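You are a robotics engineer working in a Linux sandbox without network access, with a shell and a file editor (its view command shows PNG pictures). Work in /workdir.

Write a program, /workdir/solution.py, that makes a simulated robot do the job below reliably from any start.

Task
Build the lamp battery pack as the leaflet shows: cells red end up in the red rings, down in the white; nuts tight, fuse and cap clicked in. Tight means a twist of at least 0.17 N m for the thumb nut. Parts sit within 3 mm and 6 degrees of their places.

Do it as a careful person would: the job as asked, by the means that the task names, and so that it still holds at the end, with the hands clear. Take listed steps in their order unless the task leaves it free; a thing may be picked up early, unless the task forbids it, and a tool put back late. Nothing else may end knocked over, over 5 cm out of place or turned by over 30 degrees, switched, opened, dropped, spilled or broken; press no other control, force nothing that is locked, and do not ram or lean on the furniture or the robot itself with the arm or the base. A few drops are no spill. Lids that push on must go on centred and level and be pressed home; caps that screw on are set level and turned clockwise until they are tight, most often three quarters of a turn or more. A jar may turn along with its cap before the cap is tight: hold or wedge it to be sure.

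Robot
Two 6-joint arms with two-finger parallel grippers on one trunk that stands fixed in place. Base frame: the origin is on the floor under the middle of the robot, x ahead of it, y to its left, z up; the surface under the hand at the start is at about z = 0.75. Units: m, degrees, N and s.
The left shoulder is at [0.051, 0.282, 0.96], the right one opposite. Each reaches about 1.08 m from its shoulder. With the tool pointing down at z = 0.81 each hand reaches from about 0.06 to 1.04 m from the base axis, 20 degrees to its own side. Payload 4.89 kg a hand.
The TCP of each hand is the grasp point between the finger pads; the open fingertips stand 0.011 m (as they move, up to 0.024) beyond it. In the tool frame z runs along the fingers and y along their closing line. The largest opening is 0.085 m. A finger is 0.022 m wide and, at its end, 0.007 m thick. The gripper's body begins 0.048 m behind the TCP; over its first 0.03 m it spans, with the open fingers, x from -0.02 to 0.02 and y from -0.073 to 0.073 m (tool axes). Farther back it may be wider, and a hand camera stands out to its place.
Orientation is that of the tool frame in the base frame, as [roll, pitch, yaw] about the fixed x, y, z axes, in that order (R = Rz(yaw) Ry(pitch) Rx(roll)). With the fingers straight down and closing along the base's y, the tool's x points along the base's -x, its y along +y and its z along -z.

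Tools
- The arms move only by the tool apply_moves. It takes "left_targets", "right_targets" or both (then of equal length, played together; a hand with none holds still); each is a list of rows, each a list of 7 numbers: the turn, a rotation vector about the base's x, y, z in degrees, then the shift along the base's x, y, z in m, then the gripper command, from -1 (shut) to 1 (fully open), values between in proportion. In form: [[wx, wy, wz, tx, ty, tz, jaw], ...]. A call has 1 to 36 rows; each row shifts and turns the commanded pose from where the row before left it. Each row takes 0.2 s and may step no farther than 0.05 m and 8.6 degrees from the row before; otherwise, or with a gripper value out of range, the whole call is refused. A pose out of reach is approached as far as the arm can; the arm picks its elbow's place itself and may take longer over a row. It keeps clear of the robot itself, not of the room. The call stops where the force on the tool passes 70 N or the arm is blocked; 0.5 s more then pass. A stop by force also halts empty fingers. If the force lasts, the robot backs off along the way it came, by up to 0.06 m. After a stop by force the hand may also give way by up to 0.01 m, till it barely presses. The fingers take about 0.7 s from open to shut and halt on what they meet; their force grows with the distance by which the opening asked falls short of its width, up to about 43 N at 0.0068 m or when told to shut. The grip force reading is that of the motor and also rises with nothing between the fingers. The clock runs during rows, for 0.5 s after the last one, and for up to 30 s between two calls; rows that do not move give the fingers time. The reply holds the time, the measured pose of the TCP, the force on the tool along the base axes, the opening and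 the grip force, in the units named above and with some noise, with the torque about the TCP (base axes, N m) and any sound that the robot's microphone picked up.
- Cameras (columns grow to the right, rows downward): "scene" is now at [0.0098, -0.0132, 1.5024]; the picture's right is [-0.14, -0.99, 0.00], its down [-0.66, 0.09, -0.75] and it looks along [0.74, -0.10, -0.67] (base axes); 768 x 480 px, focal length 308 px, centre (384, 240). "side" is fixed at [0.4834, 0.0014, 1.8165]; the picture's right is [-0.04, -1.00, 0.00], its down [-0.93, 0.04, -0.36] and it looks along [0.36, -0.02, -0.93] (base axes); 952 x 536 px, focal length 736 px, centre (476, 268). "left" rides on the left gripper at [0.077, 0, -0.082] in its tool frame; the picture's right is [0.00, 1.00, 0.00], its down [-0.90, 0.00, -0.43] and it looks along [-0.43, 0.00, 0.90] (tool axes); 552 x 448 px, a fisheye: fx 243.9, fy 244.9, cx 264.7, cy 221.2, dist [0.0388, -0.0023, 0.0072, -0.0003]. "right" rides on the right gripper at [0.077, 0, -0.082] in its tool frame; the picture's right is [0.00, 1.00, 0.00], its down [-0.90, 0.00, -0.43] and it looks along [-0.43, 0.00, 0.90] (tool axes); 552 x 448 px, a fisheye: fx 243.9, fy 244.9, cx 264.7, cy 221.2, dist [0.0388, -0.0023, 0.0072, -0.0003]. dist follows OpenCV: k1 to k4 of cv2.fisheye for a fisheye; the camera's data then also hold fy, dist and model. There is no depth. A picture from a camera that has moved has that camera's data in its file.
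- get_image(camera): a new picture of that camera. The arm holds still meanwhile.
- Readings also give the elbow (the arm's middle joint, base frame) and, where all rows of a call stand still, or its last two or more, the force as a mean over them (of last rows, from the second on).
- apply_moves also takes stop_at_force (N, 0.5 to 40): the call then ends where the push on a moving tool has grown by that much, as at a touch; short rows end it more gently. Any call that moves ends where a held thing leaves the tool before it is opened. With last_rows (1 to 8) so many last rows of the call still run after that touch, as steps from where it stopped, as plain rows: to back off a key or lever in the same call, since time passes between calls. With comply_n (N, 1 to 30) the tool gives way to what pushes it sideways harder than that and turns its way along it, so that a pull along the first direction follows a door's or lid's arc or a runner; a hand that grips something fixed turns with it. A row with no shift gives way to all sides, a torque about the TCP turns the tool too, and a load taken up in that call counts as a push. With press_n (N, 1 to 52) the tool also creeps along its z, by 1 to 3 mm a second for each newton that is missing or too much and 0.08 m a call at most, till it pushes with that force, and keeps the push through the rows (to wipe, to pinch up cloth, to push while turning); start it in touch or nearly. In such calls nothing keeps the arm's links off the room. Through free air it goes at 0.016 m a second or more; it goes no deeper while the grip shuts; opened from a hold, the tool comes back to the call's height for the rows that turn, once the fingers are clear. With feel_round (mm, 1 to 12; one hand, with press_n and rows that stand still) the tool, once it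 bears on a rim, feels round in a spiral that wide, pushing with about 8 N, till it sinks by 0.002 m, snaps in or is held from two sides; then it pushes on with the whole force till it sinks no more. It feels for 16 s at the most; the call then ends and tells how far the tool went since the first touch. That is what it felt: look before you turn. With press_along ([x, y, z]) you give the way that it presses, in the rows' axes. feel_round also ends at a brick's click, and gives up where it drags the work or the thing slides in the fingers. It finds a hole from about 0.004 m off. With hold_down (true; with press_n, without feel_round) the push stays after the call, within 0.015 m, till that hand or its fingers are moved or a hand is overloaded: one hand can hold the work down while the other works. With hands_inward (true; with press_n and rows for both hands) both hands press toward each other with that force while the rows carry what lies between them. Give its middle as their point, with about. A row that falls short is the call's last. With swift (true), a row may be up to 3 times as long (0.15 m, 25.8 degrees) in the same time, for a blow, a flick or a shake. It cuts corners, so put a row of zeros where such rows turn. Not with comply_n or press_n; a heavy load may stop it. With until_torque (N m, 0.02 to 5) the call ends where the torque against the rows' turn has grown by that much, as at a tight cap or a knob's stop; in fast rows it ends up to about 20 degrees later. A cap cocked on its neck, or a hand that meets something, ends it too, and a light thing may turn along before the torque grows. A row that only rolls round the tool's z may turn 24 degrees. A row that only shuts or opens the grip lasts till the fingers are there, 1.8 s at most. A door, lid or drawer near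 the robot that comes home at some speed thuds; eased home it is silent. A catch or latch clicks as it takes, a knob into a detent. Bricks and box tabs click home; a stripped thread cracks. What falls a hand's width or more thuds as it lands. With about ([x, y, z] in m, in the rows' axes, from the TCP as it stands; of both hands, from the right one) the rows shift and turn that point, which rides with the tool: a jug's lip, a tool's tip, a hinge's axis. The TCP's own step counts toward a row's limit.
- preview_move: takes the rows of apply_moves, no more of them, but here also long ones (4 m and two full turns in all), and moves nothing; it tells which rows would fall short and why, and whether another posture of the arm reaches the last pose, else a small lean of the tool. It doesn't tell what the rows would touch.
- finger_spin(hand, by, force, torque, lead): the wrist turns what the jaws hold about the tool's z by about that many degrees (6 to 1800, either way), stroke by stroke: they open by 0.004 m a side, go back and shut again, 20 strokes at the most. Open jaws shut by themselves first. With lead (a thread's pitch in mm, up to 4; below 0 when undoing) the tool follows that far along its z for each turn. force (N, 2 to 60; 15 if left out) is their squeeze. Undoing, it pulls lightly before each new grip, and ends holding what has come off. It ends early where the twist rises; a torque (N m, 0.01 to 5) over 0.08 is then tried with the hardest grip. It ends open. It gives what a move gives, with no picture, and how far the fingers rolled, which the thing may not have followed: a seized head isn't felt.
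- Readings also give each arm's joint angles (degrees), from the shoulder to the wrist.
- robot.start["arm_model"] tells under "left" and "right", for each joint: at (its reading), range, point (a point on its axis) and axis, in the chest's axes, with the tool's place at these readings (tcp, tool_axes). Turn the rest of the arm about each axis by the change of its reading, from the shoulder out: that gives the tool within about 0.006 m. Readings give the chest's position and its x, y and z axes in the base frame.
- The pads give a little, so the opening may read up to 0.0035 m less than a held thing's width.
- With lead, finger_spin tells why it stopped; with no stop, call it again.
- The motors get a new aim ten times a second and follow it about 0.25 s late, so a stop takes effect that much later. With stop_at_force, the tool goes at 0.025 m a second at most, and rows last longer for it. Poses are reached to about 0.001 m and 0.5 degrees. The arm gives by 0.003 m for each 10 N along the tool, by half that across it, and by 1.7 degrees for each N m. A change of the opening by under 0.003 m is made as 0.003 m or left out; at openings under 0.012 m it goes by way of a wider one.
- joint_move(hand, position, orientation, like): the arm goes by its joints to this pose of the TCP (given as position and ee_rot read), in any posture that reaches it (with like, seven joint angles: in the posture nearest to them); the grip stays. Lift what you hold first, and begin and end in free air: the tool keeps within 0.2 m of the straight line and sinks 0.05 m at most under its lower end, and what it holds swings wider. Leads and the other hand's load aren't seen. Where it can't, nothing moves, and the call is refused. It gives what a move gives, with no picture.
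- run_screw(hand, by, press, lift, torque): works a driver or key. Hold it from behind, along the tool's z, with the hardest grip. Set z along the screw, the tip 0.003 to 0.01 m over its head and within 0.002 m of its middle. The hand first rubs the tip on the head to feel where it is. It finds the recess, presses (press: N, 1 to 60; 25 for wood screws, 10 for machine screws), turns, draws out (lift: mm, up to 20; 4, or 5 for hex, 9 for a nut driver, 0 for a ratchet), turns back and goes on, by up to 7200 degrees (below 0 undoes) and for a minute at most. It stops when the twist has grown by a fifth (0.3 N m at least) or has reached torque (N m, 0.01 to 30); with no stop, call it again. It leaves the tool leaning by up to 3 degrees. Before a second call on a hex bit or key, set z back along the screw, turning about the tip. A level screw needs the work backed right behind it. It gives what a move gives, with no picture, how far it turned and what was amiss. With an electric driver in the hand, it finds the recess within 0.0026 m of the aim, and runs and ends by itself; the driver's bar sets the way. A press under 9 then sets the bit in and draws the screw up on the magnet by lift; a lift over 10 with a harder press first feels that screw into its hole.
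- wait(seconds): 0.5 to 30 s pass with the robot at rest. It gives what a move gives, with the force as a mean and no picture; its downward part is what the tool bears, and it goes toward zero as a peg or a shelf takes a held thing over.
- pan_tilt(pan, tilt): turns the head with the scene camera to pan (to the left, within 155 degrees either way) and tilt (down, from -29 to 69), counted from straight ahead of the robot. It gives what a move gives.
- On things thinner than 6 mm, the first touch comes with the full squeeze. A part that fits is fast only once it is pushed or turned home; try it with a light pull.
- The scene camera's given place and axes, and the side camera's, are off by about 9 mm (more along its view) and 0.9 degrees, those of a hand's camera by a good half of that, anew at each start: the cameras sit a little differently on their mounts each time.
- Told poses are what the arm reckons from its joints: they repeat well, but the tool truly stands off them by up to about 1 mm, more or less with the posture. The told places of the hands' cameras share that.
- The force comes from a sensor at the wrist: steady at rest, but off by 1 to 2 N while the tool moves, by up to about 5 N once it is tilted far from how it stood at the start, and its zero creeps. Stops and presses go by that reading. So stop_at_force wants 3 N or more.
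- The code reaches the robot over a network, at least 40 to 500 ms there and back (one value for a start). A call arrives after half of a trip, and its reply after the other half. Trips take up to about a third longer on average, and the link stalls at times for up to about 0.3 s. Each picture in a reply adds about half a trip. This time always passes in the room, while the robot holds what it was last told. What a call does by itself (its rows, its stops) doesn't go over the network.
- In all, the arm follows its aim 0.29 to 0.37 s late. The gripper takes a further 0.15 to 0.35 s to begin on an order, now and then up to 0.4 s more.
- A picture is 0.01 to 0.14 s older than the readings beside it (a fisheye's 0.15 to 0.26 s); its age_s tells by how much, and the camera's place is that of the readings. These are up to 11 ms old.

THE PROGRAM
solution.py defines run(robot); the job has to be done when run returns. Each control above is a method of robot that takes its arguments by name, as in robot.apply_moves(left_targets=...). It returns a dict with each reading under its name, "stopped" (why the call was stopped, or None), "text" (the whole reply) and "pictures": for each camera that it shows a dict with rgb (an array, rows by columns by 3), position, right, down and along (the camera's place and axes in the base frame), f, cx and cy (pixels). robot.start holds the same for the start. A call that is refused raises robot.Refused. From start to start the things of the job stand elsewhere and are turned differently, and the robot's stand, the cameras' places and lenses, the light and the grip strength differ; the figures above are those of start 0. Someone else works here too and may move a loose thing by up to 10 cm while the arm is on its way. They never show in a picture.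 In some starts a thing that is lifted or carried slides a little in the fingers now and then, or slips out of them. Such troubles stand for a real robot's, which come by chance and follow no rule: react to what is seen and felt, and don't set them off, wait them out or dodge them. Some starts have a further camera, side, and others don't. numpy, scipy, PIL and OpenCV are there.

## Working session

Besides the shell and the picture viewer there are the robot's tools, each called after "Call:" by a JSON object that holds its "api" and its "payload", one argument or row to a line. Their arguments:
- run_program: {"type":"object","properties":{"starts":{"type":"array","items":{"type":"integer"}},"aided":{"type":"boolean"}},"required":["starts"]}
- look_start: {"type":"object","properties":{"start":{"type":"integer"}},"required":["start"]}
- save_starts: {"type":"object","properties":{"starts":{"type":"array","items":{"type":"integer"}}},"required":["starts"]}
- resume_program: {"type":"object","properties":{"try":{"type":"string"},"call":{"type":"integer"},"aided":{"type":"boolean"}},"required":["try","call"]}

Start 0 reads:
time_s: 0.0
left_position: [0.5884, 0.2496, 1.0154]
left_ee_rot: [-179.9, 0.0, 180.0]
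left_wrist_force: [0.0, 0.0, 0.0]
left_torque: [0.0, 0.0, 0.0]
left_gripper_width: 0.0853
left_grasp_force: 0.0
left_joint angles: [3.9, 9.0, 0.0, 99.2, 108.2, 89.9, 3.9]
left_elbow: [0.1261, 0.4089, 1.3799]
right_position: [0.5825, -0.2271, 1.0802]
right_ee_rot: [180.0, 0.0, -180.0]
right_wrist_force: [0.0, 0.0, 0.0]
right_torque: [0.0, 0.0, 0.0]
right_gripper_width: 0.0853
right_grasp_force: 0.0
right_joint angles: [6.4, 7.2, 0.0, 91.5, 98.7, 90.0, 6.3]
right_elbow: [0.1119, -0.4071, 1.3819]
chest position: [0.0001, 0.0001, 0.9599]
chest axes: [[1.0, 0.0, 0.0], [0.0, 1.0, 0.0], [0.0, 0.0, 1.0]]
head pan, tilt: [-7.8, 41.7]
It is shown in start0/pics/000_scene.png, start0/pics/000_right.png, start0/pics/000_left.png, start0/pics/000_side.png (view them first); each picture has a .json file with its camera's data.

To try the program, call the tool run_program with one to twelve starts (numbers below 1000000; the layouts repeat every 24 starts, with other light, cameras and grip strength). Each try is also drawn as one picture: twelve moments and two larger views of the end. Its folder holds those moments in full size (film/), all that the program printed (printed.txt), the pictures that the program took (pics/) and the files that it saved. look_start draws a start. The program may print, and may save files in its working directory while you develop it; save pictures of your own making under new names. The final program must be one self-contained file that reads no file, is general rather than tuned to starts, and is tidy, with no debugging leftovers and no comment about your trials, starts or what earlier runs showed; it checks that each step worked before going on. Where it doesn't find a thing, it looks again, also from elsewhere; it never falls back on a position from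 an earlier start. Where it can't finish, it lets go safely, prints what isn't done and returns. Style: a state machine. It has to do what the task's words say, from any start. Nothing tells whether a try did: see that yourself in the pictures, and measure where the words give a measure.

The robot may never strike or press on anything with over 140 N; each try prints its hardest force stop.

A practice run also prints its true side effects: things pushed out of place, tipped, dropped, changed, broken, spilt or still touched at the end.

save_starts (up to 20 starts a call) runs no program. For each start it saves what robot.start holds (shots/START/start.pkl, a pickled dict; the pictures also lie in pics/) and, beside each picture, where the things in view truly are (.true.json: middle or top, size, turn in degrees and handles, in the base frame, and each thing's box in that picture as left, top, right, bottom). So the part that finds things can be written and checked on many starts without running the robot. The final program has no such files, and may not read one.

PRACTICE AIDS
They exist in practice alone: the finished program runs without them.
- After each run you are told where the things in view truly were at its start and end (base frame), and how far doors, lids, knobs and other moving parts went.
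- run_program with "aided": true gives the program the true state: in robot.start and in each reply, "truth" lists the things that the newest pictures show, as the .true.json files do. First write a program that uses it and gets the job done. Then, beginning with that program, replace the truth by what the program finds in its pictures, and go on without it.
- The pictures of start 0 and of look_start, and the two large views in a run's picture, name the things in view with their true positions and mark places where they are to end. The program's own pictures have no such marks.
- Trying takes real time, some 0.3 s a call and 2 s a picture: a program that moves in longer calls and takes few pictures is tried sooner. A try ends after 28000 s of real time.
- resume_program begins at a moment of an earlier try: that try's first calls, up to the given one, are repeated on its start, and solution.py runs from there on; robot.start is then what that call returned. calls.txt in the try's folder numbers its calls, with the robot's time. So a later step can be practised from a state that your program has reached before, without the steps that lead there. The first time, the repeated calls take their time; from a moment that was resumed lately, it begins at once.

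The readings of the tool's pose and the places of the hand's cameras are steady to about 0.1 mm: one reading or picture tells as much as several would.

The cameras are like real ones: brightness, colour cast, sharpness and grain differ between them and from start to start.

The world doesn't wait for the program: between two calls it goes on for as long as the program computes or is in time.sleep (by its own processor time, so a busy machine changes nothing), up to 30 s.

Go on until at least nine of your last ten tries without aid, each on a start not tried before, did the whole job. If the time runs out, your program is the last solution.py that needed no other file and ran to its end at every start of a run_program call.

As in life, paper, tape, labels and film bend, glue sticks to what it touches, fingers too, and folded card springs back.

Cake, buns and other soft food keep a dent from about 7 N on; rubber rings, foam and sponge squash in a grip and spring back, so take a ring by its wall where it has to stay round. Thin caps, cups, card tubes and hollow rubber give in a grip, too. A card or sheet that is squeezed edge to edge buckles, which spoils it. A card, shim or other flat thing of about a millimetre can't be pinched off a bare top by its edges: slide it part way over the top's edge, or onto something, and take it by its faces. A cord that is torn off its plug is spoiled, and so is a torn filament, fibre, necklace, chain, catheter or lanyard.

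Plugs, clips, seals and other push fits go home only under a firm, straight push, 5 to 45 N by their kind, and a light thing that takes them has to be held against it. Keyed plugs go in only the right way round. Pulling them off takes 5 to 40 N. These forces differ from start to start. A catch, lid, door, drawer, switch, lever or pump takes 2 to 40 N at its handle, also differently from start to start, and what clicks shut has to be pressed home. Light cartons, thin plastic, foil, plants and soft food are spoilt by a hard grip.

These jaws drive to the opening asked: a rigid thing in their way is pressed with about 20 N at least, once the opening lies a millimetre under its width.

```bash
cd /workdir; ls -laR . | head -50; for f in start0/pics/*.json; do echo $f; cat $f; echo; done; nproc; free -g; python3 -c "import cv2, numpy, scipy; print(cv2.__version__, numpy.__version__, scipy.__version__)"; python3 --version
```

```text
.:
total 16
drwxr-xr-x  4 agent agent 4096 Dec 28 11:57 .
drwxr-xr-x 22 root  root  4096 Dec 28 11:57 ..
drwxr-xr-x  2 agent agent 4096 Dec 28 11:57 pics
drwxr-xr-x  3 agent agent 4096 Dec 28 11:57 start0

./pics:
total 8
drwxr-xr-x 2 agent agent 4096 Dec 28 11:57 .
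drwxr-xr-x 4 agent agent 4096 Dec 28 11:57 ..

./start0:
total 12
drwxr-xr-x 3 agent agent 4096 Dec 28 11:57 .
drwxr-xr-x 4 agent agent 4096 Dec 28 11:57 ..
drwxr-xr-x 2 agent agent 4096 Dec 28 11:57 pics

./start0/pics:
total 1872
drwxr-xr-x 2 agent agent   4096 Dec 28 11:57 .
drwxr-xr-x 3 agent agent   4096 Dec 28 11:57 ..
-rw-r--r-- 1 agent agent    269 Jan  1  1970 000_left.json
-rw-r--r-- 1 agent agent 321660 Jan  1  1970 000_left.png
-rw-r--r-- 1 agent agent    273 Jan  1  1970 000_right.json
-rw-r--r-- 1 agent agent 304316 Jan  1  1970 000_right.png
-rw-r--r-- 1 agent agent    199 Jan  1  1970 000_scene.json
-rw-r--r-- 1 agent agent 632713 Jan  1  1970 000_scene.png
-rw-r--r-- 1 agent agent    198 Jan  1  1970 000_side.json
-rw-r--r-- 1 agent agent 625758 Jan  1  1970 000_side.png
start0/pics/000_left.json
{"position": [0.5123, 0.25, 1.097], "right": [-0.0006, 1.0, 0.0004], "down": [0.9031, 0.0004, 0.4295], "along": [0.4295, 0.0006, -0.9031], "f": 243.9, "cx": 264.7, "cy": 221.2, "fy": 244.9, "dist": [0.0388, -0.0023, 0.0072, -0.0003], "model": "fisheye", "age_s": 0.189}
start0/pics/000_right.json
{"position": [0.5057, -0.227, 1.1613], "right": [-0.0006, 1.0, 0.0013], "down": [0.9031, -0.0001, 0.4295], "along": [0.4295, 0.0015, -0.9031], "f": 243.9, "cx": 264.7, "cy": 221.2, "fy": 244.9, "dist": [0.0388, -0.0023, 0.0072, -0.0003], "model": "fisheye", "age_s": 0.203}
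start0/pics/000_scene.json
{"position": [0.0098, -0.0132, 1.5024], "right": [-0.1361, -0.9907, 0.0], "down": [-0.6588, 0.0905, -0.7469], "along": [0.7399, -0.1016, -0.665], "f": 308.2, "cx": 384.0, "cy": 240.0, "age_s": 0.029}
start0/pics/000_side.json
{"position": [0.4834, 0.0014, 1.8165], "right": [-0.0431, -0.9991, 0.0], "down": [-0.931, 0.0402, -0.3629], "along": [0.3625, -0.0157, -0.9318], "f": 736.3, "cx": 476.0, "cy": 268.0, "age_s": 0.026}
2
               total        used        free      shared  buff/cache   available
Mem:               3           0           3           0           0           3
Swap:              0           0           0
4.12.0 2.3.5 1.16.1
Python 3.13.15
```

View /workdir/start0/pics/000_scene.png

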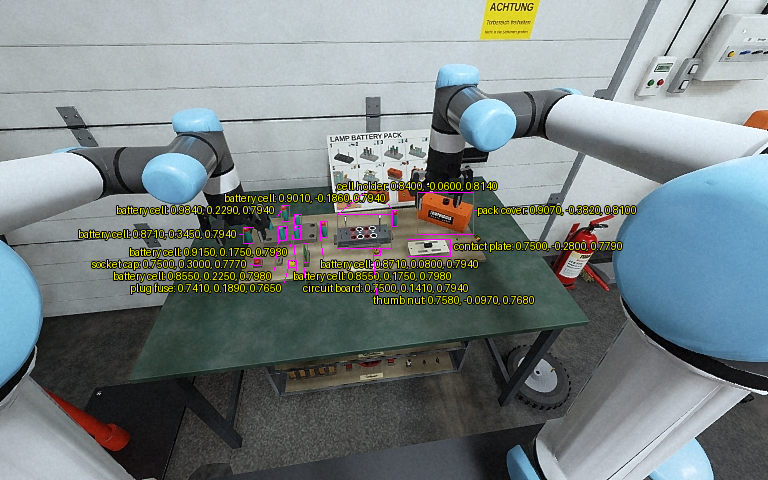

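View /workdir/start0/pics/000_side.png

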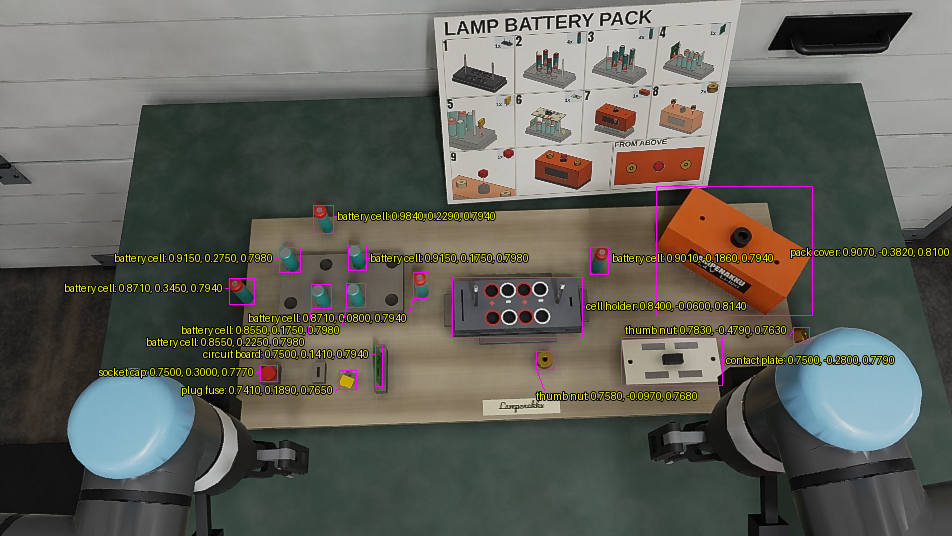

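View /workdir/start0/pics/000_left.png

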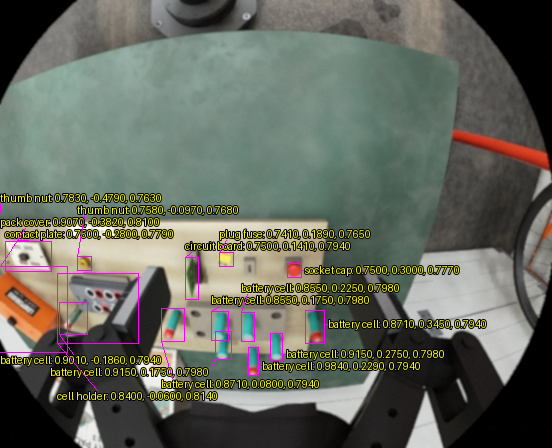

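View /workdir/start0/pics/000_right.png

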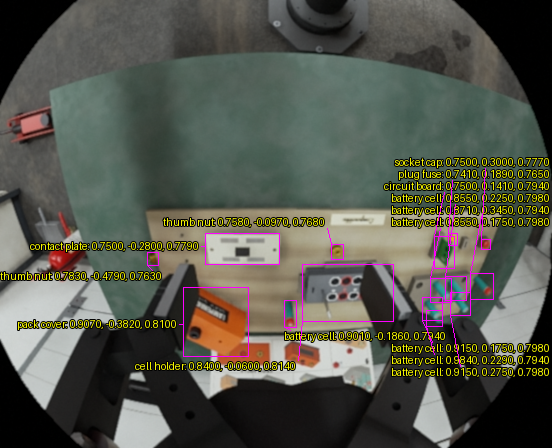

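Call:
{"api": "save_starts", "payload": {
  "starts": [0,1,2,3,4,5,6,7,8,9,10,11,12,13,14,15,16,17,18,19]
}}

```text
shots/0: start.pkl, pics/000_scene.true.json, pics/000_right.true.json, pics/000_left.true.json, pics/000_side.true.json
shots/1: start.pkl, pics/000_scene.true.json, pics/000_right.true.json, pics/000_left.true.json, pics/000_side.true.json
shots/2: start.pkl, pics/000_scene.true.json, pics/000_right.true.json, pics/000_left.true.json, pics/000_side.true.json
shots/3: start.pkl, pics/000_scene.true.json, pics/000_right.true.json, pics/000_left.true.json, pics/000_side.true.json
shots/4: start.pkl, pics/000_scene.true.json, pics/000_right.true.json, pics/000_left.true.json, pics/000_side.true.json
shots/5: start.pkl, pics/000_scene.true.json, pics/000_right.true.json, pics/000_left.true.json, pics/000_side.true.json
shots/6: start.pkl, pics/000_scene.true.json, pics/000_right.true.json, pics/000_left.true.json, pics/000_side.true.json
shots/7: start.pkl, pics/000_scene.true.json, pics/000_right.true.json, pics/000_left.true.json, pics/000_side.true.json
shots/8: start.pkl, pics/000_scene.true.json, pics/000_right.true.json, pics/000_left.true.json, pics/000_side.true.json
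shots/9: start.pkl, pics/000_scene.true.json, pics/000_right.true.json, pics/000_left.true.json, pics/000_side.true.json
shots/10: start.pkl, pics/000_scene.true.json, pics/000_right.true.json, pics/000_left.true.json, pics/000_side.true.json
shots/11: start.pkl, pics/000_scene.true.json, pics/000_right.true.json, pics/000_left.true.json, pics/000_side.true.json
shots/12: start.pkl, pics/000_scene.true.json, pics/000_right.true.json, pics/000_left.true.json, pics/000_side.true.json
shots/13: start.pkl, pics/000_scene.true.json, pics/000_right.true.json, pics/000_left.true.json, pics/000_side.true.json
shots/14: start.pkl, pics/000_scene.true.json, pics/000_right.true.json, pics/000_left.true.json, pics/000_side.true.json
shots/15: start.pkl, pics/000_scene.true.json, pics/000_right.true.json, pics/000_left.true.json, pics/000_side.true.json
shots/16: start.pkl, pics/000_scene.true.json, pics/000_right.true.json, pics/000_left.true.json, pics/000_side.true.json
shots/17: start.pkl, pics/000_scene.true.json, pics/000_right.true.json, pics/000_left.true.json, pics/000_side.true.json
shots/18: start.pkl, pics/000_scene.true.json, pics/000_right.true.json, pics/000_left.true.json, pics/000_side.true.json
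shots/19: start.pkl, pics/000_scene.true.json, pics/000_right.true.json, pics/000_left.true.json, pics/000_side.true.json
```

```bash
cd /workdir; ls -R shots | head -40; cat shots/0/pics/*side*.true.json
```

```text
shots:
0
1
10
11
12
13
14
15
16
17
18
19
2
3
4
5
6
7
8
9

shots/0:
pics
start.pkl

shots/0/pics:
000_left.json
000_left.png
000_left.true.json
000_right.json
000_right.png
000_right.true.json
000_scene.json
000_scene.png
000_scene.true.json
000_side.json
000_side.png
000_side.true.json

{"time_s": 0.0, "things": [{"name": "battery cell", "centre": [0.901, -0.186, 0.794], "size": [0.018, 0.018, 0.065], "yaw": 45.0, "tilt": 0, "foot_top_z": [0.762, 0.827], "box": [590, 247, 608, 274]}, {"name": "battery cell", "centre": [0.915, 0.175, 0.798], "size": [0.018, 0.018, 0.065], "yaw": -90.0, "tilt": 180, "foot_top_z": [0.766, 0.831], "box": [348, 245, 366, 270]}, {"name": "battery cell", "centre": [0.984, 0.229, 0.794], "size": [0.018, 0.018, 0.065], "yaw": 121.0, "tilt": 0, "foot_top_z": [0.762, 0.827], "box": [313, 205, 333, 233]}, {"name": "battery cell", "centre": [0.915, 0.275, 0.798], "size": [0.018, 0.018, 0.065], "yaw": -90.0, "tilt": 180, "foot_top_z": [0.766, 0.831], "box": [279, 247, 300, 272]}, {"name": "battery cell", "centre": [0.871, 0.08, 0.794], "size": [0.018, 0.018, 0.065], "yaw": -113.0, "tilt": 0, "foot_top_z": [0.762, 0.827], "box": [413, 272, 429, 298]}, {"name": "battery cell", "centre": [0.855, 0.175, 0.798], "size": [0.018, 0.018, 0.065], "yaw": -90.0, "tilt": 180, "foot_top_z": [0.766, 0.831], "box": [346, 283, 365, 307]}, {"name": "battery cell", "centre": [0.871, 0.345, 0.794], "size": [0.018, 0.018, 0.065], "yaw": 72.0, "tilt": 0, "foot_top_z": [0.762, 0.827], "box": [229, 278, 254, 304]}, {"name": "battery cell", "centre": [0.855, 0.225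, 0.798], "size": [0.018, 0.018, 0.065], "yaw": -90.0, "tilt": 180, "foot_top_z": [0.766, 0.831], "box": [311, 284, 331, 308]}, {"name": "circuit board", "centre": [0.75, 0.141, 0.794], "size": [0.002, 0.048, 0.056], "yaw": -90.0, "tilt": 2, "foot_top_z": [0.766, 0.822], "box": [375, 345, 382, 386]}, {"name": "contact plate", "centre": [0.75, -0.28, 0.779], "size": [0.138, 0.066, 0.015], "yaw": -90.0, "tilt": 0, "foot_top_z": [0.772, 0.787], "box": [621, 337, 722, 385]}, {"name": "pack cover", "centre": [0.907, -0.382, 0.81], "size": [0.19, 0.082, 0.096], "yaw": -127.0, "tilt": 0, "foot_top_z": [0.762, 0.858], "box": [656, 186, 812, 315]}, {"name": "plug fuse", "centre": [0.741, 0.189, 0.765], "size": [0.006, 0.019, 0.023], "yaw": -23.0, "tilt": 90, "foot_top_z": [0.762, 0.768], "box": [339, 370, 356, 389]}, {"name": "thumb nut", "centre": [0.758, -0.097, 0.768], "size": [0.024, 0.024, 0.013], "yaw": 17.0, "tilt": 0, "foot_top_z": [0.762, 0.775], "box": [536, 351, 553, 369]}, {"name": "thumb nut", "centre": [0.783, -0.479, 0.763], "size": [0.024, 0.024, 0.013], "yaw": 180.0, "tilt": 41, "foot_top_z": [0.75, 0.776], "box": [793, 327, 809, 343]}, {"name": "socket cap", "centre": [0.75, 0.3, 0.777], "size": [0.022, 0.022, 0.018], "yaw": -90.0, "tilt": 0, "foot_top_z": [0.768, 0.786], "box": [260, 365, 277, 381]}, {"name": "cell holder", "centre": [0.84, -0.06, 0.814], "size": [0.19, 0.082, 0.105], "yaw": -90.0, "tilt": 0, "foot_top_z": [0.762, 0.867], "box": [452, 277, 582, 337]}]}
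```

Call:
{"api": "save_starts", "payload": {
  "starts": [20,21,22,23,24,25,26,27,28,29,30,31,32,33,34,35,36,37,38,39]
}}

```text
shots/20: start.pkl, pics/000_scene.true.json, pics/000_right.true.json, pics/000_left.true.json, pics/000_side.true.json
shots/21: start.pkl, pics/000_scene.true.json, pics/000_right.true.json, pics/000_left.true.json, pics/000_side.true.json
shots/22: start.pkl, pics/000_scene.true.json, pics/000_right.true.json, pics/000_left.true.json, pics/000_side.true.json
shots/23: start.pkl, pics/000_scene.true.json, pics/000_right.true.json, pics/000_left.true.json, pics/000_side.true.json
shots/24: start.pkl, pics/000_scene.true.json, pics/000_right.true.json, pics/000_left.true.json, pics/000_side.true.json
shots/25: start.pkl, pics/000_scene.true.json, pics/000_right.true.json, pics/000_left.true.json, pics/000_side.true.json
shots/26: start.pkl, pics/000_scene.true.json, pics/000_right.true.json, pics/000_left.true.json, pics/000_side.true.json
shots/27: start.pkl, pics/000_scene.true.json, pics/000_right.true.json, pics/000_left.true.json, pics/000_side.true.json
shots/28: start.pkl, pics/000_scene.true.json, pics/000_right.true.json, pics/000_left.true.json, pics/000_side.true.json
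shots/29: start.pkl, pics/000_scene.true.json, pics/000_right.true.json, pics/000_left.true.json, pics/000_side.true.json
shots/30: start.pkl, pics/000_scene.true.json, pics/000_right.true.json, pics/000_left.true.json, pics/000_side.true.json
shots/31: start.pkl, pics/000_scene.true.json, pics/000_right.true.json, pics/000_left.true.json, pics/000_side.true.json
shots/32: start.pkl, pics/000_scene.true.json, pics/000_right.true.json, pics/000_left.true.json, pics/000_side.true.json
shots/33: start.pkl, pics/000_scene.true.json, pics/000_right.true.json, pics/000_left.true.json, pics/000_side.true.json
shots/34: start.pkl, pics/000_scene.true.json, pics/000_right.true.json, pics/000_left.true.json, pics/000_side.true.json
shots/35: start.pkl, pics/000_scene.true.json, pics/000_right.true.json, pics/000_left.true.json, pics/000_side.true.json
shots/36: start.pkl, pics/000_scene.true.json, pics/000_right.true.json, pics/000_left.true.json, pics/000_side.true.json
shots/37: start.pkl, pics/000_scene.true.json, pics/000_right.true.json, pics/000_left.true.json, pics/000_side.true.json
shots/38: start.pkl, pics/000_scene.true.json, pics/000_right.true.json, pics/000_left.true.json, pics/000_side.true.json
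shots/39: start.pkl, pics/000_scene.true.json, pics/000_right.true.json, pics/000_left.true.json, pics/000_side.true.json
```

```bash
cd /workdir; python3 -c "
import pickle
d=pickle.load(open('shots/0/start.pkl','rb'))
for k,v in d.items():
    if k=='pictures':
        for c,p in v.items(): print(c,{a:(b.shape if a=='rgb' else b) for a,b in p.items()})
    else: print(k,':',v)
"
python3 -c "
from PIL import Image
im=Image.open('shots/0/pics/000_side.png'); im.crop((420,0,760,215)).resize((1700,1075),Image.LANCZOS).save('/tmp/leaf.png')
im.crop((210,170,830,440)).resize((1860,810),Image.LANCZOS).save('/tmp/board.png')
"
```

```text
stopped : None
text : time_s: 0.0
left_position: [0.5884, 0.2496, 1.0154]
left_ee_rot: [-179.9, 0.0, 180.0]
left_wrist_force: [0.0, 0.0, 0.0]
left_torque: [0.0, 0.0, 0.0]
left_gripper_width: 0.0853
left_grasp_force: 0.0
left_joint angles: [3.9, 9.0, 0.0, 99.2, 108.2, 89.9, 3.9]
left_elbow: [0.1261, 0.4089, 1.3799]
right_position: [0.5825, -0.2271, 1.0802]
right_ee_rot: [180.0, 0.0, -180.0]
right_wrist_force: [0.0, 0.0, 0.0]
right_torque: [0.0, 0.0, 0.0]
right_gripper_width: 0.0853
right_grasp_force: 0.0
right_joint angles: [6.4, 7.2, 0.0, 91.5, 98.7, 90.0, 6.3]
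right_elbow: [0.1119, -0.4071, 1.3819]
chest position: [0.0001, 0.0001, 0.9599]
chest axes: [[1.0, 0.0, 0.0], [0.0, 1.0, 0.0], [0.0, 0.0, 1.0]]
head pan, tilt: [-7.8, 41.7]
time_s : 0.0
left_position : [0.5884, 0.2496, 1.0154]
left_ee_rot : [-179.9, 0.0, 180.0]
left_wrist_force : [0.0, 0.0, 0.0]
left_torque : [0.0, 0.0, 0.0]
left_gripper_width : 0.0853
left_grasp_force : 0.0
left_joint angles : [3.9, 9.0, 0.0, 99.2, 108.2, 89.9, 3.9]
left_elbow : [0.1261, 0.4089, 1.3799]
right_position : [0.5825, -0.2271, 1.0802]
right_ee_rot : [180.0, 0.0, -180.0]
right_wrist_force : [0.0, 0.0, 0.0]
right_torque : [0.0, 0.0, 0.0]
right_gripper_width : 0.0853
right_grasp_force : 0.0
right_joint angles : [6.4, 7.2, 0.0, 91.5, 98.7, 90.0, 6.3]
right_elbow : [0.1119, -0.4071, 1.3819]
chest position : [0.0001, 0.0001, 0.9599]
chest axes : [[1.0, 0.0, 0.0], [0.0, 1.0, 0.0], [0.0, 0.0, 1.0]]
head pan, tilt : [-7.8, 41.7]
scene {'position': array([ 0.0098, -0.0132,  1.5024]), 'right': array([-0.1361, -0.9907,  0.    ]), 'down': array([-0.6588,  0.0905, -0.7469]), 'along': array([ 0.7399, -0.1016, -0.665 ]), 'f': 308.2, 'cx': 384.0, 'cy': 240.0, 'age_s': 0.029, 'rgb': (480, 768, 3)}
right {'position': array([ 0.5057, -0.227 ,  1.1613]), 'right': array([-6.0e-04,  1.0e+00,  1.3e-03]), 'down': array([ 9.031e-01, -1.000e-04,  4.295e-01]), 'along': array([ 0.4295,  0.0015, -0.9031]), 'f': 243.9, 'cx': 264.7, 'cy': 221.2, 'fy': 244.9, 'dist': array([ 0.0388, -0.0023,  0.0072, -0.0003]), 'model': 'fisheye', 'age_s': 0.203, 'rgb': (448, 552, 3)}
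left {'position': array([0.5123, 0.25  , 1.097 ]), 'right': array([-6.e-04,  1.e+00,  4.e-04]), 'down': array([9.031e-01, 4.000e-04, 4.295e-01]), 'along': array([ 4.295e-01,  6.000e-04, -9.031e-01]), 'f': 243.9, 'cx': 264.7, 'cy': 221.2, 'fy': 244.9, 'dist': array([ 0.0388, -0.0023,  0.0072, -0.0003]), 'model': 'fisheye', 'age_s': 0.189, 'rgb': (448, 552, 3)}
side {'position': array([4.8340e-01, 1.4000e-03, 1.8165e+00]), 'right': array([-0.0431, -0.9991,  0.    ]), 'down': array([-0.931 ,  0.0402, -0.3629]), 'along': array([ 0.3625, -0.0157, -0.9318]), 'f': 736.3, 'cx': 476.0, 'cy': 268.0, 'age_s': 0.026, 'rgb': (536, 952, 3)}
arm_model : {'left': {'at': [3.87, 8.99, 0.0, 99.19, 108.15, 89.92, 3.89], 'range': [[-170.0, 170.0], [-95.0, 112.0], [0.0, 0.0], [2.0, 164.0], [-66.0, 273.0], [-170.0, 170.0], [-175.0, 175.0]], 'point': [[0.06, 0.42, 0.0], [0.0507, 0.2823, 0.0], [0.0507, 0.2823, 0.0], [0.1258, 0.4085, 0.4198], [0.4974, 0.3834, 0.2975], [0.4888, 0.2567, 0.2975], [0.5885, 0.2498, 0.1974]], 'axis': [[0.0, 0.0, -1.0], [0.0675, 0.9977, 0.0], [0.0, 0.0, 0.0], [0.0675, 0.9977, 0.0], [-0.0675, -0.9977, 0.0], [0.9977, -0.0675, -0.0005], [0.0006, 0.0013, 1.0]], 'slides': [False, False, False, False, False, False, False], 'tcp': [0.5884, 0.2496, 0.0554], 'tool_axes': [[-1.0, -0.0004, 0.0006], [-0.0004, 1.0, -0.0013], [-0.0006, -0.0013, -1.0]]}, 'right': {'at': [6.35, 7.17, 0.0, 91.54, 98.69, 89.99, 6.35], 'range': [[-170.0, 170.0], [-95.0, 112.0], [0.0, 0.0], [2.0, 164.0], [-66.0, 273.0], [-170.0, 170.0], [-175.0, 175.0]], 'point': [[0.06, -0.42, 0.0], [0.0447, -0.2828, 0.0], [0.0447, -0.2828, 0.0], [0.1119, -0.4072, 0.4217], [0.497, -0.3643, 0.3623], [0.483, -0.2381, 0.3623], [0.5823, -0.227, 0.2623]], 'axis': [[0.0, 0.0, 1.0], [-0.1106, 0.9939, 0.0], [0.0, 0.0, 0.0], [-0.1106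, 0.9939, 0.0], [0.1106, -0.9939, 0.0], [-0.9939, -0.1106, 0.0004], [-0.0004, 0.0001, -1.0]], 'slides': [False, False, False, False, False, False, False], 'tcp': [0.5823, -0.227, 0.1202], 'tool_axes': [[-1.0, -0.0001, 0.0004], [-0.0001, 1.0, 0.0001], [-0.0004, 0.0001, -1.0]]}}
```

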